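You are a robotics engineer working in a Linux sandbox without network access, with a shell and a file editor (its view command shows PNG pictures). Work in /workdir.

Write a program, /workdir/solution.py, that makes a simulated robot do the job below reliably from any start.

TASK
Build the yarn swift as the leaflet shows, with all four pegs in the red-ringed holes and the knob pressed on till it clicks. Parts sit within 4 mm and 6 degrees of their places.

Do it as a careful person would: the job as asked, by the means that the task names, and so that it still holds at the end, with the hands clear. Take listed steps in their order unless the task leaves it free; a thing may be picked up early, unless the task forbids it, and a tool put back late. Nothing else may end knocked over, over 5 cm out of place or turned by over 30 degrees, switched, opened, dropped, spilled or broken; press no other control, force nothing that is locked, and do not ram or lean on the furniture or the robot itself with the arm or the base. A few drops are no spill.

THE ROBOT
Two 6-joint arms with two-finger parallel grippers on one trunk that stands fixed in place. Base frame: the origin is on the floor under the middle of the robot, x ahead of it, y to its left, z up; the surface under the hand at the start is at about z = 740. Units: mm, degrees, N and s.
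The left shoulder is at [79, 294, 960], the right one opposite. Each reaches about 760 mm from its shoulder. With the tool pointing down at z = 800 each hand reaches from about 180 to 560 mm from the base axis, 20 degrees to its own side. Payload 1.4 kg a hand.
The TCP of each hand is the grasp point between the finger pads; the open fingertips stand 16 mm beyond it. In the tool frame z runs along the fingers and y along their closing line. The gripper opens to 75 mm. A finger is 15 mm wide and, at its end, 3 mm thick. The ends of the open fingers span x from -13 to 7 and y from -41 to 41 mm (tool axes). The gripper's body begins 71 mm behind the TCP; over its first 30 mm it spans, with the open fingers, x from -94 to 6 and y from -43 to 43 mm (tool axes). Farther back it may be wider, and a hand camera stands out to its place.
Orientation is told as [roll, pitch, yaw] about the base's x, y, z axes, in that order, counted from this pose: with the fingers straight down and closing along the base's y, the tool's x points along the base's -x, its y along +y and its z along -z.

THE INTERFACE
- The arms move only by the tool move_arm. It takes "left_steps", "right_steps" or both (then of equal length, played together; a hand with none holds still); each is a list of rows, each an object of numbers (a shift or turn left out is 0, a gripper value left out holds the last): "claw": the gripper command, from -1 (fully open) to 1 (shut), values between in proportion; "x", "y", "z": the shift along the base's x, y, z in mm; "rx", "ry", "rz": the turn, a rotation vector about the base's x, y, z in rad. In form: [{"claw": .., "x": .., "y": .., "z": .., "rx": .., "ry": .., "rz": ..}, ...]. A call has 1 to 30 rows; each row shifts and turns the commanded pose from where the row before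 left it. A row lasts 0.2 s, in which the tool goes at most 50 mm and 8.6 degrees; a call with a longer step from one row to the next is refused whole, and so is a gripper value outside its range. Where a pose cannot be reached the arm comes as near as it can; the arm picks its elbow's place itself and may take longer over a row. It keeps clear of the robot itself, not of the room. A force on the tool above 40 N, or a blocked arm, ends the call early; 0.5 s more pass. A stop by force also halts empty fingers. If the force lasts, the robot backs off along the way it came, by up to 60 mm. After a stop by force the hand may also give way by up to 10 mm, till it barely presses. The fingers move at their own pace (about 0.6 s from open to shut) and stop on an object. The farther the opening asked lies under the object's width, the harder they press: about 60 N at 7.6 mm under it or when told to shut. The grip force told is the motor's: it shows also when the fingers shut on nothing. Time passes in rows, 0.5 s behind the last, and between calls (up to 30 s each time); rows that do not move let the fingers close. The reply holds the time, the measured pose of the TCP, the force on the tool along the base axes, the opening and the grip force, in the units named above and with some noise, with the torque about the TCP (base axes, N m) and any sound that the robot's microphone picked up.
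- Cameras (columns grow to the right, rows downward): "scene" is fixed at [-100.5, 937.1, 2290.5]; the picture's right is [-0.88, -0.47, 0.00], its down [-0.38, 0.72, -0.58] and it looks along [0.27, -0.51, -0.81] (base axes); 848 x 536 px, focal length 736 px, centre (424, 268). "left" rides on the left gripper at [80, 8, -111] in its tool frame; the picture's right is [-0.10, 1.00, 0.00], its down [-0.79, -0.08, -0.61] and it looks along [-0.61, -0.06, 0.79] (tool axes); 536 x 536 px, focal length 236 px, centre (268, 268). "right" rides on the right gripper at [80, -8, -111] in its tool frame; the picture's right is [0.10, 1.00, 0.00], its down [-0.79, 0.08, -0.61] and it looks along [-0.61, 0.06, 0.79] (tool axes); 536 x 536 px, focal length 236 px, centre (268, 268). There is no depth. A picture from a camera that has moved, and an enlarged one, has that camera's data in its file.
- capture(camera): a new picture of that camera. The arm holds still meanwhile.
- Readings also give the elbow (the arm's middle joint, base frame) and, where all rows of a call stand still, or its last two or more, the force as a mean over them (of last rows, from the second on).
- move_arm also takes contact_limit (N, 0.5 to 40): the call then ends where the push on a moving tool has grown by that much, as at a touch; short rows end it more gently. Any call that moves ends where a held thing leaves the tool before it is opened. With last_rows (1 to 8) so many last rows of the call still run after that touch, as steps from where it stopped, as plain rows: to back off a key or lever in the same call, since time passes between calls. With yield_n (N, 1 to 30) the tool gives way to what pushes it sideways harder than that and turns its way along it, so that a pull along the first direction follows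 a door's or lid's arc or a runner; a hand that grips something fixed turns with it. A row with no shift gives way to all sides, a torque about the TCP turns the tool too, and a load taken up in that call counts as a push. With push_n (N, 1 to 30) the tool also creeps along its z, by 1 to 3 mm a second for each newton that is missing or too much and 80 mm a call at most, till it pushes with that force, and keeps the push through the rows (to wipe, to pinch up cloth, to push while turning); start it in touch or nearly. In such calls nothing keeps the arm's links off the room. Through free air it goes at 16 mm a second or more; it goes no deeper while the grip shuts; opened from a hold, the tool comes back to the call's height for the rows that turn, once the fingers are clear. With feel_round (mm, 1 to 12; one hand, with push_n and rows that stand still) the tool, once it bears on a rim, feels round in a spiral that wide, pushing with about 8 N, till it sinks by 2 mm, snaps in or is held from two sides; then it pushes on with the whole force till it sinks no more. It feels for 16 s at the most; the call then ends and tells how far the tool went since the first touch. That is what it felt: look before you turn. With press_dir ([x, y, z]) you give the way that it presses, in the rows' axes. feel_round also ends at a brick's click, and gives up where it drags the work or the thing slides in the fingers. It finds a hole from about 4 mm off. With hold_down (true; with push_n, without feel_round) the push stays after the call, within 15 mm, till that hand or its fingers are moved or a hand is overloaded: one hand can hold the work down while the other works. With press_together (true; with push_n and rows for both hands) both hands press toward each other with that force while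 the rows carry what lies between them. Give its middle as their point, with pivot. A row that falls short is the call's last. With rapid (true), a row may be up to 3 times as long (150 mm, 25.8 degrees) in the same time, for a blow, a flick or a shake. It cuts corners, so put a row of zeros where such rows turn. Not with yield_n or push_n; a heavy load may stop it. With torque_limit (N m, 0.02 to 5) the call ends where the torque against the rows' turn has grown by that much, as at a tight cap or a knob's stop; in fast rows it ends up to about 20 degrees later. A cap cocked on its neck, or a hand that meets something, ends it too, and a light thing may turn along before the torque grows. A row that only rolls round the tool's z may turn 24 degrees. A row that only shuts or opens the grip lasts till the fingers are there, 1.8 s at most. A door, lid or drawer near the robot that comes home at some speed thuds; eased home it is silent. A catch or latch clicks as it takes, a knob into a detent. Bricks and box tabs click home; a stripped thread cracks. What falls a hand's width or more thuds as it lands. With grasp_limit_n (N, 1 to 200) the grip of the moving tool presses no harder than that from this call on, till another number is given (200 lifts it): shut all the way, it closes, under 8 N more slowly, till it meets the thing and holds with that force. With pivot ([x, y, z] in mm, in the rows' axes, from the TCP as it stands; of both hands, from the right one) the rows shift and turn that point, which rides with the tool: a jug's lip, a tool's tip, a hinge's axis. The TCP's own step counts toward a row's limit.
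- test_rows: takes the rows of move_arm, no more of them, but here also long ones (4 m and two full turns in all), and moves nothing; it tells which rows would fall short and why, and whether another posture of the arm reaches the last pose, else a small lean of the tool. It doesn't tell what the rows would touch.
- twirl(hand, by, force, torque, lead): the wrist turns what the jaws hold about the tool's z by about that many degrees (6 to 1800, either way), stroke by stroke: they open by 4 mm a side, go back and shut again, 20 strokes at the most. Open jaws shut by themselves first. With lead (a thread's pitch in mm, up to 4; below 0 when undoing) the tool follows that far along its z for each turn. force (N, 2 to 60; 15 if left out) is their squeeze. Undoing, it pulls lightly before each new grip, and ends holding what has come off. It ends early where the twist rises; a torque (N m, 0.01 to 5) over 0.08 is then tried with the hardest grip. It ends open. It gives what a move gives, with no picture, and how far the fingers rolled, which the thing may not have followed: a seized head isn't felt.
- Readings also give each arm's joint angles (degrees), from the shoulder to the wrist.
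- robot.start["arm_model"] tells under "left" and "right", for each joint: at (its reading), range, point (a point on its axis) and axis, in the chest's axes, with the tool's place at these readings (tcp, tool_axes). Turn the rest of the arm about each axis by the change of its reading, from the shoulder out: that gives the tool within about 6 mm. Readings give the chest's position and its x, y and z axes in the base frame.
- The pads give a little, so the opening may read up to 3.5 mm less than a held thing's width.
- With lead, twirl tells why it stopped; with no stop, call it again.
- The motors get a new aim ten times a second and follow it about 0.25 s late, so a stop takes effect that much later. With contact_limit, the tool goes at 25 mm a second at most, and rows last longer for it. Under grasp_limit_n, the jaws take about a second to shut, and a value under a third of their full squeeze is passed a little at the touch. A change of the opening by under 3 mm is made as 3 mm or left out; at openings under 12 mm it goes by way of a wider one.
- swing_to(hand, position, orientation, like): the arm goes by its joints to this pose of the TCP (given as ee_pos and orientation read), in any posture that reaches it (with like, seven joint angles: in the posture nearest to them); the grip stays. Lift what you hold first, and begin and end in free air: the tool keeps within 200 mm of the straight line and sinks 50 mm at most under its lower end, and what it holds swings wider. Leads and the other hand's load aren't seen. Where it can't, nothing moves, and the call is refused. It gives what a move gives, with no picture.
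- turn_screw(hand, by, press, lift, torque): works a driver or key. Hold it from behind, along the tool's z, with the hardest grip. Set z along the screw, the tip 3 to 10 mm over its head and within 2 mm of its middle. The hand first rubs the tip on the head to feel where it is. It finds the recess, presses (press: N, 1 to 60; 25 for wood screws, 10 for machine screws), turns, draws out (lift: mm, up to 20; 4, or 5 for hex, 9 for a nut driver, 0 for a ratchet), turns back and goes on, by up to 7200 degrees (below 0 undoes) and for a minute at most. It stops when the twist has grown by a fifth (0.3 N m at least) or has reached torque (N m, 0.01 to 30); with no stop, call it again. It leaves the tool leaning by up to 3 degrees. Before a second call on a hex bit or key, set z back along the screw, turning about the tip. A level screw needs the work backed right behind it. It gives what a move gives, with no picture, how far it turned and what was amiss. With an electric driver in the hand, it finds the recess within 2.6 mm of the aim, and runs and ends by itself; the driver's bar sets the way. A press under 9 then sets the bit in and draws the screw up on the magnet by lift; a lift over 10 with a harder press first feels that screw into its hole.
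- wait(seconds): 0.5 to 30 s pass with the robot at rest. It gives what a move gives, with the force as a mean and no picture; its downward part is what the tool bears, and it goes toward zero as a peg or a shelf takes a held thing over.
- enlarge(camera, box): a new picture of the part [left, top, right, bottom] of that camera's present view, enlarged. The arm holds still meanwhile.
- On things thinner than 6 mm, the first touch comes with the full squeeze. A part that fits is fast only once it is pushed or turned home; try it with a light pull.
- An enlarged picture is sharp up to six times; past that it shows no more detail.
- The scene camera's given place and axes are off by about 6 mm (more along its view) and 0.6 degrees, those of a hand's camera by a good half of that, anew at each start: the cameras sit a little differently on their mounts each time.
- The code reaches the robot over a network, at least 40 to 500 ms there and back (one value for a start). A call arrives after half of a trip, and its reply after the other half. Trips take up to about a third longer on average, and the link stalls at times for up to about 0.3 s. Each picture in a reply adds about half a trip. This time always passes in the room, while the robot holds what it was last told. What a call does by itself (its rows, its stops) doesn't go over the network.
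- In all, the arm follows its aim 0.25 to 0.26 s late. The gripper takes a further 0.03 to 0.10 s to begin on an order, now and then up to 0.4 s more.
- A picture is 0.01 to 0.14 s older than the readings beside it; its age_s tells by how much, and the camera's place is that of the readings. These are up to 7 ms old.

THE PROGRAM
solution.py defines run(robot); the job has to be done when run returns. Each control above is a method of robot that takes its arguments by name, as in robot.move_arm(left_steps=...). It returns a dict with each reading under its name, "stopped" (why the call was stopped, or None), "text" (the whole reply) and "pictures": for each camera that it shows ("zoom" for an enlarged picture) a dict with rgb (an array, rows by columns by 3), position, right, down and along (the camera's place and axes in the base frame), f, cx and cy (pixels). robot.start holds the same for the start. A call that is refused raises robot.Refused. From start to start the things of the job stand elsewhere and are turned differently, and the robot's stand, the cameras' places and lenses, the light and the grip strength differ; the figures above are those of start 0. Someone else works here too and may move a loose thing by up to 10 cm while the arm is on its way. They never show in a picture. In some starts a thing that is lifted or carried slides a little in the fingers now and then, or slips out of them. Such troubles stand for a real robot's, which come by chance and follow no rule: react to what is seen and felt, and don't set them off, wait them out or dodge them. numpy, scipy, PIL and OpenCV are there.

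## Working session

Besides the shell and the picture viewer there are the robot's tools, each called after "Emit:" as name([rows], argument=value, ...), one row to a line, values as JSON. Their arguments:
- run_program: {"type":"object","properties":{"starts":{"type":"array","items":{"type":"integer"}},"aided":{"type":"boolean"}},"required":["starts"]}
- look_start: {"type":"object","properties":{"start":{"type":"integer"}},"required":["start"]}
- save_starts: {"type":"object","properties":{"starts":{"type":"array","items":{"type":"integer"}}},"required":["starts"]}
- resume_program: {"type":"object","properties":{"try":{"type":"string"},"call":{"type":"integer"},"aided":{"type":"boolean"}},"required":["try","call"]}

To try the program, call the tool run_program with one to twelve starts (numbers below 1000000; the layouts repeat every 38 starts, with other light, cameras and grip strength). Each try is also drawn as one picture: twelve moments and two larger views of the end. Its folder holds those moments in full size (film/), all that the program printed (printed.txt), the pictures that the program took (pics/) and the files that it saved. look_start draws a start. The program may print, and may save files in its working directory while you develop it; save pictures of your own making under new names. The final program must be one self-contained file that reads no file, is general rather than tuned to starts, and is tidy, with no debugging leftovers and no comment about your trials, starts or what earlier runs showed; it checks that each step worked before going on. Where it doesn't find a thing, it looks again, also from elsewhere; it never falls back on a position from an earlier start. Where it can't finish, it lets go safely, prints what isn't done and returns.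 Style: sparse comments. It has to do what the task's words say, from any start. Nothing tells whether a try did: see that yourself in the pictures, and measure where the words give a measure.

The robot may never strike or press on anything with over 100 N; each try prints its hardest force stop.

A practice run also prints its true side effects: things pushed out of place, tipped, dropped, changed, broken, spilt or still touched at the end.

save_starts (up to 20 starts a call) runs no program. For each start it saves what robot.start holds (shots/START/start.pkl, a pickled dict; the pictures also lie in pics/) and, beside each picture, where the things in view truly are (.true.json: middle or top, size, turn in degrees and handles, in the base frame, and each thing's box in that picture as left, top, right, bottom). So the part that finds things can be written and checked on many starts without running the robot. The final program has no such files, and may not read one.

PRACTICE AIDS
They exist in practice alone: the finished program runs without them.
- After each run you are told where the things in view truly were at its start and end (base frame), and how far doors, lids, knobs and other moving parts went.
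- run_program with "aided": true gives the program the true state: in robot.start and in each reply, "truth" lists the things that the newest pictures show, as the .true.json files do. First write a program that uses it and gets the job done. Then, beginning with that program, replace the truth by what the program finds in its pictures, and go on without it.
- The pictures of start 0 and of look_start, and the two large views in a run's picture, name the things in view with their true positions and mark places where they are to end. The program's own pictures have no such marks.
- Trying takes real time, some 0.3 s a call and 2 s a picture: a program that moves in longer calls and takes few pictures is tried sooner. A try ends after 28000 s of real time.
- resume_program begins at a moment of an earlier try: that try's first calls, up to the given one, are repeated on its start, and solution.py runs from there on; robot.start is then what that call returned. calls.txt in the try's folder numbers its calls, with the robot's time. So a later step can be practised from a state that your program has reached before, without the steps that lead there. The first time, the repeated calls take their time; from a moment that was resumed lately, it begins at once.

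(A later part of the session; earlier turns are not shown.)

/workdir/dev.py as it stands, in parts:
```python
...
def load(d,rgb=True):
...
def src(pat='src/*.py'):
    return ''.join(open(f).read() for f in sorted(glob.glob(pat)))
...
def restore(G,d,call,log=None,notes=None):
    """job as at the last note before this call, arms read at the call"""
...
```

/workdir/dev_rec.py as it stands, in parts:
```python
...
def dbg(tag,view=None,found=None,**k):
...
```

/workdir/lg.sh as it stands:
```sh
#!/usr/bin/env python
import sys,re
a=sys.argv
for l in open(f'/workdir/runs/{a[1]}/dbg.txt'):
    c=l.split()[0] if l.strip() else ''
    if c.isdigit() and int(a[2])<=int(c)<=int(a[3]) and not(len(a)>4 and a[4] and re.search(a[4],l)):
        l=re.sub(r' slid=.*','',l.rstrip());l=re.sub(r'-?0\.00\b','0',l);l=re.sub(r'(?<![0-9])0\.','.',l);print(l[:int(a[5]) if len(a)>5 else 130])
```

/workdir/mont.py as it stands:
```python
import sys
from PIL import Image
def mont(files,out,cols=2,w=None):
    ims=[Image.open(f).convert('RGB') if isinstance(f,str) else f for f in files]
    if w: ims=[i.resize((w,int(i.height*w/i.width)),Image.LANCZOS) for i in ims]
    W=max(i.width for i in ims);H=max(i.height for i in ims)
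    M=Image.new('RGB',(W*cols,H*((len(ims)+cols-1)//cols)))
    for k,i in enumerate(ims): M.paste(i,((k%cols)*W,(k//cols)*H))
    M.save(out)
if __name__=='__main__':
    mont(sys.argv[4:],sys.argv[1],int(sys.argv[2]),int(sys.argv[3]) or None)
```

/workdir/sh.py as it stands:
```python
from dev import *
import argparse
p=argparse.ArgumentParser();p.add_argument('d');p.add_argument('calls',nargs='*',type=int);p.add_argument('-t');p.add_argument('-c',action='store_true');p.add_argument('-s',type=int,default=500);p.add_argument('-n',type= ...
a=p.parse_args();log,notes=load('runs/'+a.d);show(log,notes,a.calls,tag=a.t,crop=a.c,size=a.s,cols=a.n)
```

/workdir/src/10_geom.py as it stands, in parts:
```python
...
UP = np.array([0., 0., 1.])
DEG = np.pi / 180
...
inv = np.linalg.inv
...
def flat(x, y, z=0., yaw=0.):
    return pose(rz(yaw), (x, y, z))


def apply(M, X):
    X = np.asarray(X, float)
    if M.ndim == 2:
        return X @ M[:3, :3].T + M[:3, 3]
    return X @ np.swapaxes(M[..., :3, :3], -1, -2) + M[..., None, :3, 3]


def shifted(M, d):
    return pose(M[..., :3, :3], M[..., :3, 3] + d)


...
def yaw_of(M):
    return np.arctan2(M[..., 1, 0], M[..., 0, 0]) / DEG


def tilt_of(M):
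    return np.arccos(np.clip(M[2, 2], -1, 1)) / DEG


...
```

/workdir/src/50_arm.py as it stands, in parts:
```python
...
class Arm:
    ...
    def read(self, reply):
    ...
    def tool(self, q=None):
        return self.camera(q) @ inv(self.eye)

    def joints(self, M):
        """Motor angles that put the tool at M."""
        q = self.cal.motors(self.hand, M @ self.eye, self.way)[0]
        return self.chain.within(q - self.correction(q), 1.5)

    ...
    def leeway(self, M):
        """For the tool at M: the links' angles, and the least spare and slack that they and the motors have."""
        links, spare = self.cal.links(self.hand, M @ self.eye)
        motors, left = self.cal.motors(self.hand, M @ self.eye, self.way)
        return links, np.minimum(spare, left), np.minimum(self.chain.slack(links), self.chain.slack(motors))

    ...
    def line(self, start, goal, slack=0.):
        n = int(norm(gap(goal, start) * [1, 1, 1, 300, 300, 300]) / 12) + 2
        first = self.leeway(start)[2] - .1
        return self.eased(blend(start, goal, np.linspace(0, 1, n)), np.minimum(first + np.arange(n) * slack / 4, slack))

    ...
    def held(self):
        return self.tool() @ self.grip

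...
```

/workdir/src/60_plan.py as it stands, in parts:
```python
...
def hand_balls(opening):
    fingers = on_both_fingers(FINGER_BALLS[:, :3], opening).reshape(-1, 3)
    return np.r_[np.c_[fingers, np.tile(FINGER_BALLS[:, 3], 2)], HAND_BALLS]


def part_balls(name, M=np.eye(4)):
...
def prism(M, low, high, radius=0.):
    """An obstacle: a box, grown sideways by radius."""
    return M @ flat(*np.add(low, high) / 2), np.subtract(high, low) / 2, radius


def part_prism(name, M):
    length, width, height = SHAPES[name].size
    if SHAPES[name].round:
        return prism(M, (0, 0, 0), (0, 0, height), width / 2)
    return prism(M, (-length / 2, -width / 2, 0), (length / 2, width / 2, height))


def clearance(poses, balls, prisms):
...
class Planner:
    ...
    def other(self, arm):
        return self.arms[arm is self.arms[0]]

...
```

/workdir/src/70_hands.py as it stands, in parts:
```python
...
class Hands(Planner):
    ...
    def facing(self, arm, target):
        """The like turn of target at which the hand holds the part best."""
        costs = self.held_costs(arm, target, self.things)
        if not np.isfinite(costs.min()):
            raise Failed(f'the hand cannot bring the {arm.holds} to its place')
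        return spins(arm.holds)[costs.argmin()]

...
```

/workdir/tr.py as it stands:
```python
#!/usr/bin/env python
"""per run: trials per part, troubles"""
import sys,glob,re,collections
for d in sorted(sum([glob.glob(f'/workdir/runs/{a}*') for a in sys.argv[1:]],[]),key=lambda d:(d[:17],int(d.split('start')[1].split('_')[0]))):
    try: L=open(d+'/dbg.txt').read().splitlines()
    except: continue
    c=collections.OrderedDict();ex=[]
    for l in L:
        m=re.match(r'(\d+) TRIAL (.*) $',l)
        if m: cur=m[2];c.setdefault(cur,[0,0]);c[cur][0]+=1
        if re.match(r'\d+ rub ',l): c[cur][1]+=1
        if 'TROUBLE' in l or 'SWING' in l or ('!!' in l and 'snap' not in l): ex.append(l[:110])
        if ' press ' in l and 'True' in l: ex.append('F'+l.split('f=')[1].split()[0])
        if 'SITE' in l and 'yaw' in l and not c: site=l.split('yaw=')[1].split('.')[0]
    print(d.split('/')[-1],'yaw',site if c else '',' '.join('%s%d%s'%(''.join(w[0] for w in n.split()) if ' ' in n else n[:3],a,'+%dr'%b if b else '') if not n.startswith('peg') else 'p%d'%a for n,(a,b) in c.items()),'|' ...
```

```bash
cd /workdir; grep -n "TROUBLE\|SITE\|STOCK" runs/033_start128/dbg.txt runs/033_start130/dbg.txt | cut -c1-170; python tr.py 033 | cut -c1-200
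```

```text
runs/033_start128/dbg.txt:43:20 STOCK missing=[] done=0
runs/033_start128/dbg.txt:44:20 SITE at=[-79.59 -70.57] yaw=150.00 moves=['upper arm', 'knob', 'lower foot']
runs/033_start128/dbg.txt:77:73 TROUBLE e=no clear way for the right arm
runs/033_start128/dbg.txt:97:89 STOCK missing=[] done=0
runs/033_start128/dbg.txt:98:89 SITE at=[-79.67 -70.12] yaw=150.00 moves=['lower foot']
runs/033_start128/dbg.txt:521:477 STOCK missing=[] done=12
runs/033_start130/dbg.txt:39:20 STOCK missing=['upper foot'] done=0
runs/033_start130/dbg.txt:63:38 STOCK missing=[] done=0
runs/033_start130/dbg.txt:64:38 SITE at=[-64.73 -75.13] yaw=145.00 moves=['upper arm', 'knob', 'lower foot']
runs/033_start130/dbg.txt:112:111 TROUBLE e=the left arm stopped short: stopped in row 5 (left hand): the held thing left the tool; the commanded pose is now the measured
runs/033_start130/dbg.txt:138:136 STOCK missing=[] done=0
runs/033_start130/dbg.txt:139:136 SITE at=[-65.23 -75.65] yaw=-35.05 moves=[]
runs/033_start130/dbg.txt:576:526 STOCK missing=[] done=12
033_start119 yaw 105 uf1 spi1 ris1 rin1 la1+3r ua1+2r p1 p1 p1 p1 kno1 | F18
033_start120 yaw 105 uf3 spi1 ris1 rin1 la1 ua1 p1 p1 p1 p1 kno1 | F14
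033_start121 yaw 155 uf1 spi1 ris1 rin1 la1+4r ua1+1r p1 p1 p1 p1 kno1 | F14
033_start122 yaw 95 uf5 spi1 ris1 rin1 la1 ua1+1r p1 p1 p1 p1 kno1 | F14
033_start123 yaw 160 uf4 spi1 ris1 rin1 la1 ua2+4r p1 p1 p1 p1 kno1 | 261 TROUBLE e=the ring is not where it was | F14 | 539 SWING turn=-2.30 hand=right name=lower arm x=85.00
033_start124 yaw 110 uf2 spi1 ris1 rin1 la1+4r ua1+2r p1 p1 p1 p1 kno1 | F14
033_start125 yaw 105 uf1 spi3 ris1 rin1 la1 ua1+2r p1 p1 p1 p1 kno1 | 173 TROUBLE e=the ring is not where it was | F14
033_start126 yaw 110 uf1 spi1 ris1 rin1 la1 ua1+1r p1 p1 p1 p1 kno1 | F14
033_start127 yaw 60 uf1 spi1 ris1 rin1 la1 ua1 p1 p1 p1 p1 kno1 | 359 TROUBLE e=the knob is not where it was | F14
033_start128 yaw 150 uf1 spi1 ris1 rin1 la1 ua1 p1 p1 p1 p1 kno1 | 73 TROUBLE e=no clear way for the right arm | F14
033_start129 yaw 20 uf1 spi1 ris1 rin1 la1+1r ua1+4r p1 p1 p1 p1 kno1 | F14
033_start130 yaw -35 uf1 spi1 ris1 rin1 la1 ua1+1r p1 p1 p1 p1 kno1 | 111 !! text=left joints allow a turn about the tool's z of: [20.0, -30.0] | stopped in row 5 (left hand): the  | 111 TROUBLE e=the
```

```bash
cd /workdir && ./lg.sh 033_start128 55 112 'trim|hover|still|in block' 150; cat t95.py | head -50; cat dev.py | head -70
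```

```text
55 lowered miss=[.07 .55 -.17 .13 -.17 .13]
59 loose knob v59 sup .78/136 moved=[.02 .67 0 -.01 0 0]
59 take lower foot hand=right cost=7.46 roll=0
64 rest bias=[-.03 -.02 -.15 .05 0 .01] stick=[.35 1.31 .84 .68 .66 .64]
65 loose lower foot v65 sup .82/272 moved=[.24 .05 -.04 .05 -.02 -.05]
65 over err=[1.83 -1.20 42.48 -.02 -.20 -.11]
70 loose lower foot v70 sup .82/442 moved=[-.02 .13 -.05 .11 -.03 -.01]
70 at grip miss=[1.01 -.41 -.94 .12 .10 .02]
71 shut opening=39.60
72 gripped v72 sup .82/144 moved=[.09 .38 .01 .11 -.02 .08] grip=[-48.31 .40 58.50]
73 TROUBLE e=no clear way for the right arm
75 rest bias=[.01 -.02 -.16 -.01 -.02 .01] stick=[.35 1.43 .99 .71 .65 .65]
78 rest bias=[-.01 .03 .02 .05 0 .01] stick=[.35 1.34 .56 .67 .66 .64]
82 survey v82 located=True
84 survey v84 located=True
86 survey v86 located=True
88 survey v88 located=True
89 STOCK missing=[] done=0
89 SITE at=[-79.67 -70.12] yaw=150 moves=['lower foot']
92 rest bias=[0 .04 .02 -.03 -.01 -.01] stick=[.34 1.33 .59 .71 .65 .64]
93 held lower foot v93 sup .82/143 moved=[.24 -.02 .01 .05 .25 -.03]
94 lowered miss=[-.74 .18 -.23 .02 -.07 -.10]
98 loose lower foot v98 sup .83/249 moved=[-.25 -.14 -.04 -.04 -.04 -.06]
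98 take upper foot hand=left cost=1.98 roll=0
102 rest bias=[-.05 -.10 -.07 .02 -.07 -.02] stick=[.39 1.45 1.04 .61 .67 .65]
103 loose upper foot v103 sup .83/240 moved=[-.17 -.22 -.02 .02 0 .01]
103 over err=[3.12 4.59 44.14 .74 -.61 .26]
107 loose upper foot v107 sup .82/538 moved=[0 .11 -.11 .01 .01 -.01]
107 at grip miss=[-.13 1.51 .79 -.32 .17 -.16]
108 shut opening=39.60
109 gripped v109 sup .74/213 moved=[-.05 .14 -.08 .06 .21 -.02] grip=[44.51 0 27.20]
112 TRIAL upper foot
"""offline: after a trouble at each step, can the hands park, survey, come back, and set the part down?"""
from dev import *
exec(src('src/[0-8]*.py'));dbg=lambda *a,**k:None
L=pickle.load(open('layouts.pkl','rb'))
class R: pass
def follow(self,qs,speed,claw=None,free=True):
    self.q=qs[-1]
    if claw: self.opening=claw
Arm.follow=follow
for k in map(int,sys.argv[1:]):
    r=R();r.start=pickle.load(open(f'shots/{k}/start.pkl','rb'));j=Builder(r);j.rig.cal.guess,things=L[k];j.things=dict(things)
    t0=time.time();site,moves=j.choose_site();seats=j.layout(site);out=[]
    for a in j.arms: a.q=a.joints(j.high_pose(a,*PARKED[0]))
    def tr(tag,f):
        try: return f()
        except Failed as e: out.append(f'[{n}: {tag}: {e}]');return False
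    def recover(a,T):
        for b in j.arms: tr('park',lambda:j.park(b))
        if a.holds and norm(gap(a.tool(),j.high_pose(a,*PARKED[0]))[:3])>40: out.append('p2')
        for b in j.free_arms():
            for p in SURVEYS[0]+SURVEYS[1]: tr('survey%s'%(p,),lambda:j.fly(b,j.high_pose(b,*p)))
            tr('repark',lambda:j.park(b))
        q,th=a.q,dict(j.things)
        spot=tr('spot',lambda:j.free_spot(a.holds,j.things,site if a.holds!='lower foot' else None))
        if spot is not False: tr('aside',lambda:j.carry(a,shifted(spot@j.facing(a,spot),UP*22)))
        a.q,j.things=q,th
        tr('back',lambda:j.travel(a,T))
    for n,M in moves+[(n,seats[n]) for n in STEPS[1:]]:
        if M is seats[n] and not j.done: j.done.append(FEET[0])
        p=j.plan(n,M)
        if not p: out.append('NOPLAN '+n)
        else:
            a=p.arm;a.q=a.joints(shifted(p.pick,UP*28));a.holds,a.grip,a.opening=n,inv(p.pick)@j.things[n]@rolled(n,p.roll),grip_width(n);j.things[n]=a.held()
            goal=M@j.facing(a,M);T=shifted(goal,UP*(max(94-M[2,3],0)+30 if n in THREADED else 55))@inv(a.grip)
            a.q=a.eased(T[None],2)[0];j.things[n]=a.held();recover(a,T)
            a.holds=None;a.q=a.joints(j.high_pose(a,*PARKED[0]))
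        j.things[n]=M
        if M is seats[n]: j.done.append(n)
    print(k,'%.0fs'%(time.time()-t0),' '.join(out)[:600],flush=True)
import glob,pickle,os,re,json,time,sys
import numpy as np, cv2
from PIL import Image
from mont import mont
np.set_printoptions(precision=2,suppress=True,linewidth=170)
def load(d,rgb=True):
    log,notes=pickle.load(open(d+'/rec.pkl','rb'))
    files=sorted(glob.glob(d+'/pics/*.png'),key=lambda f:int(os.path.basename(f).split('_')[0]))
    files=[f for f in files if not os.path.basename(f).startswith('000_')]
    k=0
    for i,(n,a,r) in enumerate(log):
        for c,p in r.get('pictures',{}).items():
            if i==0: p['file']=f'{d}/pics/000_{c}.png'
            else: p['file']=files[k];k+=1
    return log,notes
def pic(log,i,c=None):
    ps=log[i][2]['pictures'];p=dict(ps[c] if c else list(ps.values())[0])
    p['rgb']=np.array(Image.open(p['file']).convert('RGB'));return p
def src(pat='src/*.py'):
    return ''.join(open(f).read() for f in sorted(glob.glob(pat)))
def draw(f,k=0,s=2,pad=30,size=None):
    m=f.marks[k];v=m['view'];uv=v.project(m['X']@f.M[:3,:3].T+f.M[:3,3])
    lo=np.maximum(uv.min(0)-pad,0).astype(int);hi=np.minimum(uv.max(0)+pad,v.size).astype(int)
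    if size: s=size/(hi-lo).max()
    im=cv2.resize(v.rgb[lo[1]:hi[1],lo[0]:hi[0]],None,fx=s,fy=s,interpolation=cv2.INTER_CUBIC)
    for p,w in zip((uv-lo)*s-.5,m['weight']): cv2.circle(im,tuple(int(x) for x in p*16),16,(0,255,0) if w>.5 else (255,0,255),-1,cv2.LINE_AA,4)
    return Image.fromarray(im)
def show(log,notes,calls,out='pics/a.png',cols=3,size=500,tag=None,crop=False):
    ims=[]
    for c in calls:
        im=pic(log,c)['rgb'];s=size/im.shape[1];lo=np.zeros(2)
        ms=[n['marks'] for n in notes if 'marks' in n and n['marks'][0]==c and (tag is None or tag in n['tag'])]
        if crop and ms:
            uv=ms[0][1];mid=(uv.min(0)+uv.max(0))/2;h=np.ptp(uv,axis=0).max()/2+15;lo=np.maximum(mid-h,0).astype(int);im=im[lo[1]:lo[1]+int(2*h),lo[0]:lo[0]+int(2*h)];s=size/max(im.shape[:2])
        im=cv2.resize(im,None,fx=s,fy=s,interpolation=cv2.INTER_CUBIC)
        for _,uv,w in ms:
            for p,k in zip((uv-lo)*s-.5,w): cv2.circle(im,tuple(int(x) for x in p*16),14,(0,255,0) if k>.5 else (255,0,255),-1,cv2.LINE_AA,4)
        cv2.putText(im,str(c),(4,18),0,.6,(255,255,0),2);ims.append(Image.fromarray(im))
    mont(ims,out,cols)
def restore(G,d,call,log=None,notes=None):
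    """job as at the last note before this call, arms read at the call"""
    if log is None: log,notes=load('runs/'+d)
    class R: pass
    r=R();r.start=log[0][2];j=G['Builder'](r);n=[n for n in notes if n['call']<call and 'state' in n][-1]
    j.things=dict(n['things']);j.done,j.rig.cal.guess,j.rig.cal.x,arms=n['state']
    for h,a in j.rig.arms.items():
        a.q,a.aim,e,a.eye,a.holds,a.grip=arms[h][:6];a.bias,a.stick=e[:6],e[6:]
        for i in range(max(n['call']-8,0),call+1):
            if h+'_ee_pos' in log[i][2]: a.read(log[i][2])
    return j
def survey(G,d):
    """survey views (recentred by truth), true things, and the shift used"""
    log,notes=load('runs/'+d);views=[]
    k=[i for i,n in enumerate(notes) if n['tag']=='truth'][0]
    a,b=notes[k-1]['state'],notes[k]['state']
    B0=a[1]@G['pose'](G['rot'](a[2][3:6]*np.pi/180),a[2][:3]);mid=(np.linalg.inv(B0)@b[1])[:3,3]
    fin=[n for n in notes if n['tag']=='fingers']
    j=restore(G,d,notes[k]['call']+1,log,notes)
    for n in notes[:k]:
        if n['tag']=='survey' and n['view'][2] is not None:
            c,C,info,_=n['view'];p=pic(log,c);h=list(log[c][2]['pictures'])[0]
            v=G['View'](p,G['shifted'](C,-mid),h);v.info=info;arm=j.rig.arms[h];arm.opening=75;v.screens=arm.screens(v.C);views.append(v)
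    j.things=dict(notes[k]['things'])
    return j,views,mid
```

```bash
cd /workdir && cat > t96.py <<'E'
from dev import *
exec(src('src/[0-8]*.py'));dbg=lambda *a,**k:None
log,notes=load('runs/033_start128')
j=restore(globals(),'033_start128',74,log,notes)
a=j.arms[1]
print(a.holds, a.tool()[:3,3], j.things['lower foot'][:3,3], a.held()[:3,3], yaw_of(a.held()))
for i in range(70,74): a.read(log[i][2])
print(a.tool()[:3,3], a.leeway(a.tool())[1:], a.q/DEG)
site=flat(-79.6,-70.6,0,150)
goal=shifted(site@j.facing(a,site),UP*22)@inv(a.grip)
print('goal',goal[:3,3],a.leeway(goal)[1:],a.joints(goal)/DEG)
start=a.tool()
balls=np.r_[hand_balls(a.opening),part_balls(a.holds,a.grip)]
other_hand = prism(j.other(a).tool(), (-100, -60, -290), (110, 60, 16))
prisms = j.prisms(j.things, a.holds) + [other_hand, prism(flat(0, 0), (-900, -900, -50), (900, 900, 0))]
low = [(apply(T, balls[:, :3])[:, 2] - balls[:, 3]).min() for T in (start, goal)]
print(low)
for level in (0,35,55,85,115,145,175,205):
    up, down = [a.line(T, shifted(T, UP * max(level - z, 0)), 8) for T, z in zip((start, goal), low)]
    rooms = [clearance(a.tool(qs), balls, prisms) for qs in (up, down)]
    over=np.linspace(up[-1],down[-1],30)
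    print(level,[ (r[0].round(),r.min().round()) for r in rooms], clearance(a.tool(over),balls,prisms).min().round(), [clearance(a.tool(up),balls,[p]).min().round() for p in prisms[:4]])
E
python t96.py 2>&1 | cut -c1-220
```

```text
lower foot [ 78.57 -53.06  37.57] [99.26 19.41 -0.05] [94.07 18.55 17.87] 77.38120104068948
Traceback (most recent call last):
  File "/workdir/t96.py", line 7, in <module>
    for i in range(70,74): a.read(log[i][2])
                           ~~~~~~^^^^^^^^^^^
  File "<string>", line 853, in read
KeyError: 'right_orientation'
```

```bash
cd /workdir && sed -i 's/^for i in range(70,74): a.read(log\[i\]\[2\])/a.read(log[73][2])/' t96.py && python t96.py 2>&1 | cut -c1-220
```

```text
lower foot [ 78.57 -53.06  37.57] [99.26 19.41 -0.05] [94.07 18.55 17.87] 77.38120104068948
[ 78.64 -53.06  37.  ] (np.float64(11.268558935732786), np.float64(8.047900065088392)) [ 23.4   68.73  44.81  45.59  59.92 -50.21]
goal [-143.25  -34.03   41.17] (np.float64(33.766089679478796), np.float64(44.270625182343856)) [ 54.46  39.65  97.72  40.73 123.65  80.99]
[np.float64(16.37563014433846), np.float64(21.999999999999986)]
0 [(np.float64(0.0), np.float64(0.0)), (np.float64(22.0), np.float64(22.0))] -12.0 [np.float64(60.0), np.float64(60.0), np.float64(60.0), np.float64(60.0)]
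35 [(np.float64(0.0), np.float64(-1.0)), (np.float64(22.0), np.float64(22.0))] -12.0 [np.float64(60.0), np.float64(60.0), np.float64(60.0), np.float64(60.0)]
55 [(np.float64(0.0), np.float64(-1.0)), (np.float64(22.0), np.float64(22.0))] -12.0 [np.float64(60.0), np.float64(60.0), np.float64(60.0), np.float64(60.0)]
85 [(np.float64(0.0), np.float64(-1.0)), (np.float64(22.0), np.float64(22.0))] 12.0 [np.float64(60.0), np.float64(60.0), np.float64(60.0), np.float64(60.0)]
115 [(np.float64(0.0), np.float64(-1.0)), (np.float64(22.0), np.float64(22.0))] 41.0 [np.float64(60.0), np.float64(60.0), np.float64(60.0), np.float64(60.0)]
145 [(np.float64(0.0), np.float64(-1.0)), (np.float64(22.0), np.float64(22.0))] 60.0 [np.float64(60.0), np.float64(60.0), np.float64(60.0), np.float64(60.0)]
175 [(np.float64(0.0), np.float64(-1.0)), (np.float64(22.0), np.float64(22.0))] 60.0 [np.float64(60.0), np.float64(60.0), np.float64(60.0), np.float64(60.0)]
205 [(np.float64(0.0), np.float64(-1.0)), (np.float64(22.0), np.float64(22.0))] 60.0 [np.float64(60.0), np.float64(60.0), np.float64(60.0), np.float64(60.0)]
```

```bash
cd /workdir && cat >> t96.py <<'E'
print('---')
up=a.line(start, shifted(start, UP * 100), 8)
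for n,M in j.things.items():
    if n!=a.holds:
        c=clearance(a.tool(up),balls,[part_prism(n,M)])
        if c.min()<15: print(n,M[:3,3],c, [ (balls[k],) for k in range(len(balls)) if clearance(a.tool(up)[:1],balls[k:k+1],[part_prism(n,M)])[0]<3])
print(tilt_of(a.held()), a.tool()[:3,2])
E
python t96.py 2>&1 | sed -n '/---/,$p' | cut -c1-320; python sh.py 033_start128 70 72 -s 500 -n 2
```

```text
---
peg 1 [  20.55 -209.58    6.99] [ 0.28 -0.9  -0.86 -0.4   1.62  8.73 17.63 24.65 34.88 42.63] [(array([  88.,    0., -121.,   24.]),)]
1.1204418677077777 [ 0.11  0.57 -0.81]
```

View /workdir/pics/a.png

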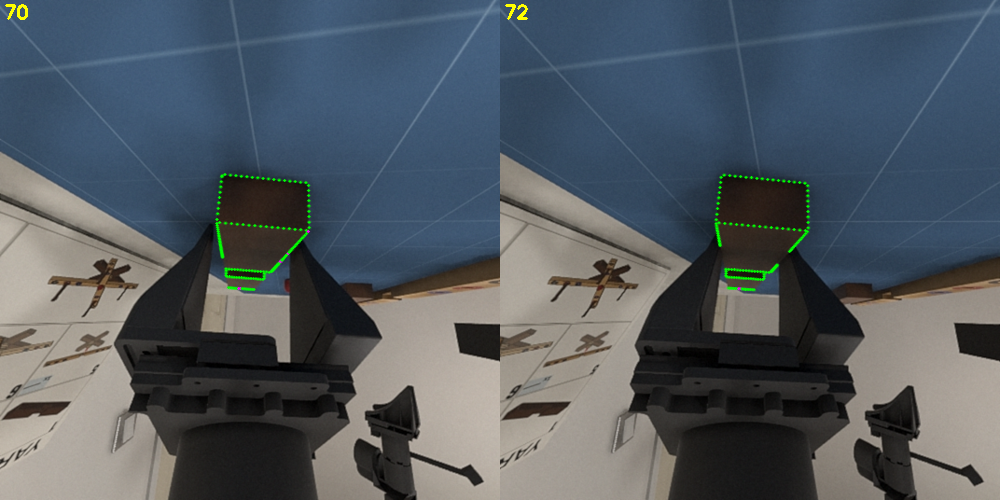

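```bash
cd /workdir && for d in runs/02[3-9]_* runs/03[013]_*; do if [ -f $d/dbg.txt ]; then python - $d <<'E'
import sys,re
d=sys.argv[1];last=''
for l in open(d+'/dbg.txt'):
    m=re.match(r'\d+ take (.*?) hand',l)
    if m: last=m.group(1)
    if 'TROUBLE' in l and ('left the tool' in l or 'slipped' in l):
        p=open(d+'/printed.txt').read()
        print(d[5:],last,'built' if 'is built' in p else 'NOT')
E
fi; done; ls -d runs/02[3-9]_* runs/03[013]_* | wc -l; cat ex11.py | head -50
```

```text
023_start43 upper arm built
024_start52 upper arm built
024_start55 lower arm built
025_start10 spindle NOT
027_start3 lower foot NOT
027_start3 lower arm NOT
030_start82 lower arm built
030_start82 upper arm built
030_start86 upper arm built
031_start91 lower foot built
033_start130 upper foot built
81


def drop(job, name, rng):
    arm = job.take(name, None)
    a, b = job.things[name][:3, 3], job.things['lower foot'][:3, 3]
    s, z = rng.uniform(0, 1), rng.choice([30, 60, 120])
    T = shifted(arm.tool(), (b - a) * [1, 1, 0] * s + UP * (z + 100 * (s < .4) * (z < 100) - 23))
    job.travel(arm, T)
    way = unit((b - a) * [1, 1, 0])
    M, q0 = arm.tool(), arm.q
    qs = arm.line(M, shifted(M, way * 60))
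    print('drop', name, 'from', arm.held()[:3, 3].round())
    arm.send(qs[1:3] + arm.lead(0))
    arm.holds = None
    arm.send(qs[3:] + arm.lead(0), 40)
    del job.things[name]
    arm.rest()
    arm.move(shifted(arm.tool(), UP * max(200 - arm.tool()[2, 3], 1)))


def run(robot):
    robot = Recorder(robot)
    job = robot.job = Builder(robot)
    rng = np.random.default_rng(int(abs(robot.start['left_ee_pos'][0]) * 1000 + robot.start['pictures']['scene']['rgb'].sum()) % 100000)
    try:
        job.take_stock()
        drop(job, 'spindle', rng)
        drop(job, PEGS[rng.integers(4)], rng)
        for places in SURVEYS:
            job.look_around(places)
        dbg('END', None)
    except Exception:
        print(traceback.format_exc()[-900:])
    finally:
        print('calls', len(robot.log), 'time', robot.log[-1][2].get('time'), 'cpu %.0f' % time.process_time())
        robot.save()
```

```bash
cd /workdir && cat src/10_geom.py src/20_kin.py src/30_grid.py
```

```text
"""Builds the yarn swift.

The hand cameras place themselves by the board's printed grid and find the parts by colour and by their edges.
Poses are 4 x 4 matrices in the board's frame: mm from its middle, with z = 0 on its top.
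"""
import contextlib
import itertools
import re

import cv2
import numpy as np
from scipy.spatial import ConvexHull
from scipy.spatial.transform import Rotation

HANDS = ('left', 'right')
BOARD_HALF = np.array([185., 480.])
BOARD_TOP = 746.  # in the base frame
DOWN = np.diag([-1., 1., -1.])
UP = np.array([0., 0., 1.])
DEG = np.pi / 180
norm = np.linalg.norm
inv = np.linalg.inv


class Failed(Exception):
    """A step did not work."""


class Refused(Failed):
    """The robot did not take a call."""


class Blocked(Failed):
    """There is no route to a pose."""


class Lost(Failed):
    def __init__(self, name):
        super().__init__(f'the {name} is not where it was')


# Geometry

def rot(v):
    v = np.asarray(v, float)
    a = norm(v, axis=-1)[..., None, None] + 1e-12
    K = np.zeros(v.shape + (3,))
    K[..., [2, 0, 1], [1, 2, 0]] = v
    K = (K - np.swapaxes(K, -1, -2)) / a
    return np.eye(3) + np.sin(a) * K + (1 - np.cos(a)) * (K @ K)


def rotvec(R):
    return Rotation.from_matrix(R).as_rotvec()


def rz(deg):
    return rot(np.multiply.outer(deg, UP) * DEG)


def pose(R=np.eye(3), p=(0, 0, 0)):
    R, p = np.asarray(R, float), np.asarray(p, float)
    M = np.zeros(np.broadcast_shapes(R.shape[:-2], p.shape[:-1]) + (4, 4))
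    M[..., :3, :3], M[..., :3, 3], M[..., 3, 3] = R, p, 1
    return M


def flat(x, y, z=0., yaw=0.):
    return pose(rz(yaw), (x, y, z))


def apply(M, X):
    X = np.asarray(X, float)
    if M.ndim == 2:
        return X @ M[:3, :3].T + M[:3, 3]
    return X @ np.swapaxes(M[..., :3, :3], -1, -2) + M[..., None, :3, 3]


def shifted(M, d):
    return pose(M[..., :3, :3], M[..., :3, 3] + d)


def pivoted(M, turn, about):
    R = rot(turn)
    return pose(R, about - R @ about) @ M


def nudged(M, x):
    return pose(rot(x[3:]) @ M[:3, :3], M[:3, 3] + x[:3])


def gap(A, B):
    """Shift and turn that take pose B to pose A."""
    return np.concatenate([A[..., :3, 3] - B[..., :3, 3],
                           rotvec(A[..., :3, :3] @ np.swapaxes(B[..., :3, :3], -1, -2))], -1)


def dot(a, b):
    return (a * b).sum(-1)


def short_of(limit, value):
    return np.maximum(limit - value, 0)


def unit(v):
    return v / (norm(v, axis=-1, keepdims=True) + 1e-12)


def orthonormal(R):
    u, _, v = np.linalg.svd(R)
    return u @ v


def wrap(a, period=360.):
    return (a + period / 2) % period - period / 2


def yaw_of(M):
    return np.arctan2(M[..., 1, 0], M[..., 0, 0]) / DEG


def tilt_of(M):
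    return np.arccos(np.clip(M[2, 2], -1, 1)) / DEG


def fallen(M):
    return tilt_of(M) > 45


def heading(M):
    return np.arctan2(M[1, 2], M[0, 2]) / DEG


def on_its_side(M, length, height):
    """The pose of a rod that lies along the x axis of M, with its middle over M's origin."""
    return M @ pose(rot([0, 90 * DEG, 0]), (-length / 2, 0, height / 2))


def levelled(M, z):
    if fallen(M):
        return on_its_side(flat(*M[:2, 3], z, heading(M)), 0, 0)
    return flat(*M[:2, 3], z, yaw_of(M))


# Kinematics

JOINTS = [0, 1, 3, 4, 5, 6]  # the third of the seven readings is no joint
LEAST_BEND = 16 * DEG


class Chain:
    """An arm's nominal kinematics in the base frame."""

    def __init__(self, start, hand):
        m = start['arm_model'][hand]
        chest = np.array(start['chest position'])
        self.zero = np.array(m['at'])[JOINTS] * DEG
        self.low, self.high = np.array(m['range'])[JOINTS].T * DEG
        self.point = np.array(m['point'])[JOINTS] + chest
        self.axis = unit(np.array(m['axis'])[JOINTS])
        self.tool = pose(orthonormal(np.array(m['tool_axes']).T), np.array(m['tcp']) + chest)
        M, axes, P = self.frames(np.array([0, 0, 0, 0, np.pi / 2, 0]))
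        wrist = P[4] + axes[4] * ((P[5] - P[4]) @ axes[4])
        self.wrist = apply(inv(M), wrist)
        self.links = np.diff([P[0] * [1, 1, 0], P[1], P[2], P[3], wrist], axis=0) @ [1, 0, 1j]
        self.mirror = -np.sign(self.axis[0, 2])
        self.straight = np.angle(self.links[2] / self.links[1])
        self.least = np.maximum(self.low, np.where(np.arange(6) == 2, self.straight + LEAST_BEND, -9))

    def within(self, q, margin):
        return np.clip(q, self.least + margin * DEG, self.high - margin * DEG)

    def slack(self, q):
        """Degrees that are left before the arm is too nearly stretched, or the wrist too bent, to move smoothly."""
        return np.minimum((q[..., 2] - self.straight) / DEG - 23, (self.high[3] - q[..., 3]) / DEG - 3)

    def frames(self, q):
        R = rot(self.axis * (q - self.zero)[..., None])
        steps = pose(R, self.point - np.einsum('...ij,...j->...i', R, self.point))
        M = steps[..., 0, :, :]
        links = [M]
        for j in range(1, 6):
            M = M @ steps[..., j, :, :]
            links.append(M)
        links = np.stack(links, -3)
        axes = np.einsum('...ij,...j->...i', links[..., :3, :3], self.axis)
        points = np.einsum('...ij,...j->...i', links[..., :3, :3], self.point) + links[..., :3, 3]
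        return M @ self.tool, axes, points

    def fk(self, q):
        return self.frames(q)[0]

    def jacobian(self, q):
        M, axes, points = self.frames(q)
        return M, np.swapaxes(np.concatenate([np.cross(axes, M[..., None, :3, 3] - points), axes], -1), -1, -2)

    def ik(self, M):
        """The angles that reach pose M or come near it, and the degrees they have to spare (below 0: out of reach)."""
        x, z = M[..., :3, 0], M[..., :3, 2]
        W = M[..., :3, :3] @ self.wrist + M[..., :3, 3] - self.point[0] * [1, 1, 0]
        out = unit(W * [1, 1, 0])
        left = np.cross(UP, out)
        roll_axis = unit(np.cross(z, left))
        pitch = np.pi - np.arctan2(roll_axis[..., 2], dot(roll_axis, out))
        shoulder, upper, fore, hand = self.links
        span = dot(W, out) + 1j * W[..., 2] - shoulder - hand * np.exp(-1j * pitch)
        c = (abs(span) ** 2 - abs(upper) ** 2 - abs(fore) ** 2) / (2 * abs(upper * fore))
        elbow = self.straight + np.arccos(np.clip(c, -1, np.cos(LEAST_BEND)))
        lift = np.angle((upper + fore * np.exp(-1j * elbow)) / span)
        q = np.stack([-self.mirror * np.arctan2(out[..., 1], out[..., 0]), lift, elbow, pitch - lift - elbow,
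                      np.arccos(np.clip(-self.mirror * dot(z, left), -1, 1)),
                      self.mirror * np.arctan2(dot(x, np.cross(z, roll_axis)), -dot(x, roll_axis))], -1)
        spare = np.minimum(np.minimum(q - self.low, self.high - q).min(-1) / DEG, (np.cos(LEAST_BEND) - c) * 100)
        return q, spare

    def gravity(self, q):
        M, axes, P = self.frames(q)
        hand = M[..., :3, 3] + M[..., :3, :3] @ np.array([-40., 0, -105])
        masses = ((2, (P[..., 1, :] + P[..., 2, :]) / 2, 1.2), (3, (P[..., 2, :] + P[..., 3, :]) / 2, 1.),
                  (4, (P[..., 3, :] + P[..., 4, :]) / 2, .45), (5, P[..., 5, :], .4), (6, hand, .8))
        torque = np.zeros(q.shape)
        for n, x, kg in masses:
            torque[..., :n] -= (axes * np.cross(x[..., None, :] - P, UP)).sum(-1)[..., :n] * kg * 9.81e-3
        return torque


def nominal_mount(hand):
    s = 1 if hand == 'left' else -1
    axes = [[-.0978 * s, .9952, 0], [-.7869, -.0774 * s, -.6123], [-.6093, -.0599 * s, .7906]]
    return pose(orthonormal(np.array(axes).T), (80, 8 * s, -111))


class Calibration:
    """Learns from the hand cameras where the board lies and how the links differ from the motors' readings."""
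    MEAN, SPREAD = np.hstack([
        ([0] * 6, [.5, .5, .5, 4, 2, 3]),  # joint offsets
        ([0] * 6, [.3, .3, .3, 3, 3, 5]),  # the camera's turn and shift
        ([0, .05, .04, .3, .1, 0], [.01, .02, .05, .15, .4, .01]),  # flex under weight
        ([-.13, -.05, -.02, -.02, -.07, -.03], [.04] * 6),  # play by direction
        ([0, 0, 0, .14, .16, 0], [.01, .05, .05, .1, .15, .05]),  # play by weight
        ([2, 0, 0], [2.5, 1.5, 1.5])])  # the whole arm's shift
    MIDWAY = np.array([0, 35, 85, 60, 90, 0]) * DEG

    def __init__(self, chains):
        self.chains, self.guess = chains, flat(430, 0, BOARD_TOP)  # the search for the board begins straight ahead
        self.mean = np.r_[np.zeros(6), self.MEAN, self.MEAN]
        self.spread = np.r_[40, 40, 3, .15, .15, 2, self.SPREAD, self.SPREAD]
        self.x = self.mean.copy()
        self.views = {h: [] for h in HANDS}
        self.midway = {h: (chains[h].gravity(self.MIDWAY), chains[h].jacobian(self.MIDWAY)[1][:3]) for h in HANDS}

    def own(self, hand):
        return 6 + len(self.MEAN) * HANDS.index(hand) + np.arange(len(self.MEAN))

    def board(self, x=None):
        x = self.x if x is None else x
        return self.guess @ pose(rot(x[..., 3:6] * DEG), x[..., :3])

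    def bend(self, hand, torque, way, x=None):
        a = (self.x if x is None else x)[..., self.own(hand)]
        return (a[..., :6] + a[..., 12:18] * torque + a[..., 18:24] * way + a[..., 24:30] * np.tanh(torque / .1)) * DEG

    def shift(self, hand, x=None):
        """The readings are offset so that, however the links are bent, the fingertips are about right in mid-reach."""
        torque, J = self.midway[hand]
        return (self.x if x is None else x)[..., self.own(hand)[30:]] - self.bend(hand, torque, 0, x) @ J.T

    def mount(self, hand, x=None):
        a = (self.x if x is None else x)[..., self.own(hand)]
        return nominal_mount(hand) @ pose(rot(a[..., 6:9] * DEG), a[..., 9:12])

    def camera(self, hand, q, way, torque=None, x=None):
        chain = self.chains[hand]
        torque = chain.gravity(q) if torque is None else torque
        M = shifted(chain.fk(q + self.bend(hand, torque, way, x)), self.shift(hand, x))
        return inv(self.board(x)) @ M @ self.mount(hand, x)

    def links(self, hand, camera, shift=0):
        """The true angles between the links for this pose of the camera, and the degrees they have to spare."""
        return self.chains[hand].ik(shifted(self.board() @ camera @ inv(self.mount(hand)), -shift))

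    def motors(self, hand, camera, way):
        chain = self.chains[hand]
        link, spare = self.links(hand, camera, self.shift(hand))
        q = link - self.bend(hand, chain.gravity(link), way)
        return q, np.minimum(spare, np.minimum(q - chain.low, chain.high - q).min(-1) / DEG)

    def recentre(self, hand, middle):
        """Takes this point of the grid, as the hand has seen it so far, for the origin."""
        self.views[hand] = [(q, way, torque, shifted(C, -middle), L) for q, way, torque, C, L in self.views[hand]]
        if not all(self.views.values()):
            self.guess, self.x[:6] = self.board() @ flat(*middle), 0
        self.solve(8)

    def learn(self, hand, q, way, C, info):
        noise = inv(info) + np.diag(np.r_[.4, .4, .3, [.08 * DEG] * 3] ** 2)
        views = self.views[hand]
        views[:] = [v for v in views if np.abs(v[0] - q).max() > 2 * DEG][-45:]
        views.append((q, way.copy(), self.chains[hand].gravity(q), C, np.linalg.cholesky(inv(noise)).T))
        self.solve(3 if len(views) < 6 else 1)

    def solve(self, rounds):
        for _ in range(rounds):
            H = np.diag(self.spread ** -2.)
            g = (self.mean - self.x) / self.spread ** 2
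            for h in HANDS:
                if not self.views[h]:
                    continue
                qs, ways, torques, Cs, Ls = map(np.array, zip(*self.views[h]))
                free = np.r_[np.arange(6), self.own(h)]
                xs = np.vstack([self.x, self.x + 1e-3 * np.eye(len(self.x))[free]])[:, None]
                E = self.camera(h, qs, ways, torques, xs)
                misses = gap(E.reshape(-1, 4, 4), np.tile(Cs, (len(E), 1, 1))).reshape(len(E), -1, 6)
                r = np.einsum('nij,knj->kni', Ls, misses)
                w = 1 / np.sqrt(1 + (r[0] ** 2).sum(1, keepdims=True) / 40) if len(qs) > 5 else 1
                J = ((r[1:] - r[0]) * w).reshape(len(free), -1) / 1e-3
                H[np.ix_(free, free)] += J @ J.T
                g[free] -= J @ (r[0] * w).ravel()
            self.x = self.x + np.linalg.solve(H, g)


# Pictures and the board's grid

GRID_LINE = np.array([25., 0.])
GRID_RIPPLE = np.array([[0, 0, 0], [-.31, .31, 0]])  # the print's lines lie a little off their even pitch


def blue_mask(rgb):
    r, g, b = np.moveaxis(rgb.astype('f4') + 4, -1, 0)
    return (b > 1.27 * r) & (g > 1.07 * r) & (b > 1.08 * g) & (b < 1.75 * g)


def sample(image, uv):
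    p = (uv.reshape(-1, 2) - .5).astype('f4')
    n = len(p)
    p = np.vstack([p, np.zeros((256 - n % 256, 2), 'f4')]).reshape(-1, 256, 2)
    out = cv2.remap(image, p[..., 0], p[..., 1], cv2.INTER_LINEAR, borderMode=cv2.BORDER_REPLICATE)
    return out.reshape((-1,) + image.shape[2:])[:n].reshape(uv.shape[:-1] + image.shape[2:])


class View:
    """A picture with its camera's pose C in the board's frame."""

    def __init__(self, picture, C, camera):
        self.picture, self.rgb, self.f, self.C, self.camera = picture, picture['rgb'], picture['f'], C, camera
        self.centre = np.array([picture['cx'], picture['cy']])
        self.size = np.array(self.rgb.shape[1::-1])
        self.info = self.tones = None
        self.screens = []

    def project(self, X):
        c = (np.asarray(X, float) - self.C[:3, 3]) @ self.C[:3, :3]
        return c[..., :2] / np.maximum(c[..., 2:], 1) * self.f + self.centre

    def depth(self, X):
        return (X - self.C[:3, 3]) @ self.C[:3, 2]

    def rays(self, uv):
        return np.concatenate([(uv - self.centre) / self.f, np.ones(uv.shape[:-1] + (1,))], -1)

    def on_plane(self, uv, z=0.):
        w = self.rays(uv) @ self.C[:3, :3].T
        t = (z - self.C[2, 3]) / np.minimum(w[..., 2:], -1e-3)
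        return self.C[:3, 3] + w * t

    def inside(self, uv, margin=0):
        return ((uv > margin) & (uv < self.size - margin)).all(-1)

    def line_points(self):
        """Points on thin light lines in blue surroundings, with their normals and contrast."""
        s = float(np.clip(.35 * self.f * max(.5, -self.C[2, 2]) / self.C[2, 3], 1, 3))
        g = cv2.GaussianBlur(np.log(self.rgb[..., :2].astype('f4').mean(-1) + 8), (0, 0), s)
        gx, gy, xx, yy, xy = [cv2.Sobel(g, -1, i, j, scale=k) for i, j, k in
                              ((1, 0, 1 / 8), (0, 1, 1 / 8), (2, 0, 1 / 4), (0, 2, 1 / 4), (1, 1, 1 / 4))]
        sxx, syy, sxy = [cv2.GaussianBlur(m, (0, 0), .7 * s) for m in (xx, yy, xy)]
        angle = np.arctan2(-2 * sxy, syy - sxx) / 2
        nx, ny = np.cos(angle), np.sin(angle)
        curve = xx * nx * nx + 2 * xy * nx * ny + yy * ny * ny
        t = -(gx * nx + gy * ny) / np.minimum(curve, -1e-9)
        blue = blue_mask(cv2.GaussianBlur(self.rgb, (0, 0), 1.5 * s))
        noise = 1.48 * np.median(np.abs(curve[blue])) if blue.any() else 1
        ok = blue & (np.abs(t) < .55) & (-curve > max(2.2 * noise, .004 / s ** 2))
        n = np.c_[nx[ok], ny[ok]]
        uv = np.argwhere(ok)[:, ::-1] + .5 + n * t[ok][:, None]
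        d, blue = 3 * s + .5, blue.astype('f4')
        left, right = sample(g, uv + n * d), sample(g, uv - n * d)
        height = sample(g, uv) - np.maximum(left, right)
        good = ((sample(blue, uv + n * (d + 1)) > .9) & (sample(blue, uv - n * (d + 1)) > .9) & (height > .01)
                & (np.abs(left - right) < height + .01) & self.inside(uv, d))
        return uv[good], n[good], height[good]

    def locate(self, wide=False):
        """Corrects the camera's pose by the grid lines; tells whether that worked."""
        uv, n, height = self.line_points()
        X = self.on_plane(uv)
        run = np.abs(self.on_plane(uv + n[:, ::-1] * [-1, 1]) - X)[:, :2]
        keep = (run.min(1) < .45 * run.max(1)) & (self.depth(X) < max(600, 2.2 * self.C[2, 3]))
        if keep.sum() < 60:
            return False
        rays, axis = self.rays(uv[keep]), run.argmin(1)[keep]
        strength = np.minimum(height[keep] / np.median(height[keep]), 1.5)
        C = self.coarse_pose(rays, axis, strength) if wide else self.C.copy()
        prior = np.diag([.02] * 3 + [300.] * 3) if wide else np.diag([.3] * 3 + [2e4] * 3)
        first, each = C.copy(), np.arange(len(rays))
        for scale in [8, 8, 5, 5] * wide + [4, 3, 2, 2, 1, 1, .6, .4, .3, .3, .3]:
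            w = rays @ C[:3, :3].T
            t = -C[2, 3] / np.minimum(w[:, 2], -1e-3)
            lever = w * t[:, None]
            place = C[axis, 3] + lever[each, axis] - GRID_LINE[axis]
            line = np.round(place / 50).astype(int)
            r = place - 50 * line - GRID_RIPPLE[axis, line % 3]
            G = np.eye(3)[axis]
            G[:, 2] = t * w[each, axis] / C[2, 3]
            J = np.c_[G, np.cross(lever, G)]
            sigma = np.hypot(.3 * norm(G, axis=1) * t / self.f, .04)
            weight = strength / (1 + (r / np.maximum(scale, 1.5 * sigma)) ** 2) ** 2 / sigma ** 2 / 8
            H = J.T @ (J * weight[:, None]) + prior
            C = nudged(C, -np.linalg.solve(H, J.T @ (weight * r) + prior @ gap(C, first)))
        on_line = np.abs(r) < np.maximum(.4, 2.5 * sigma)
        if on_line.mean() < .45 or min(on_line[axis == k].sum() for k in (0, 1)) < 25:
            return False
        self.C, self.info = C, H
        return True

    def coarse_pose(self, rays, axis, strength):
        pick = np.linspace(0, len(rays) - 1, 700).astype(int)
        rays, axis, strength, C = rays[pick], axis[pick], strength[pick], self.C
        steps = np.arange(-7.5, 8, 2.5) * DEG * min(1, 400 / C[2, 3])
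        Rs = rot(np.stack(np.meshgrid(steps, steps, steps), -1).reshape(-1, 3)) @ C[:3, :3]
        w = np.einsum('kij,nj->kni', Rs, rays)
        slope = np.where(axis == 0, w[..., 0], w[..., 1]) / np.maximum(-w[..., 2], .05)
        best = None
        for z in C[2, 3] + np.arange(-14, 15, 7):
            waves = np.exp(2j * np.pi * slope * z / 50) * strength
            sums = np.stack([waves[:, axis == k].sum(1) for k in (0, 1)], 1)
            k = np.abs(sums).sum(1).argmax()
            if best is None or np.abs(sums[k]).sum() > np.abs(best[0]).sum():
                best = sums[k], Rs[k], z
        xy = C[:2, 3] + wrap(GRID_LINE - np.angle(best[0]) * 25 / np.pi - C[:2, 3], 50)
        return pose(best[1], np.r_[xy, best[2]])
```

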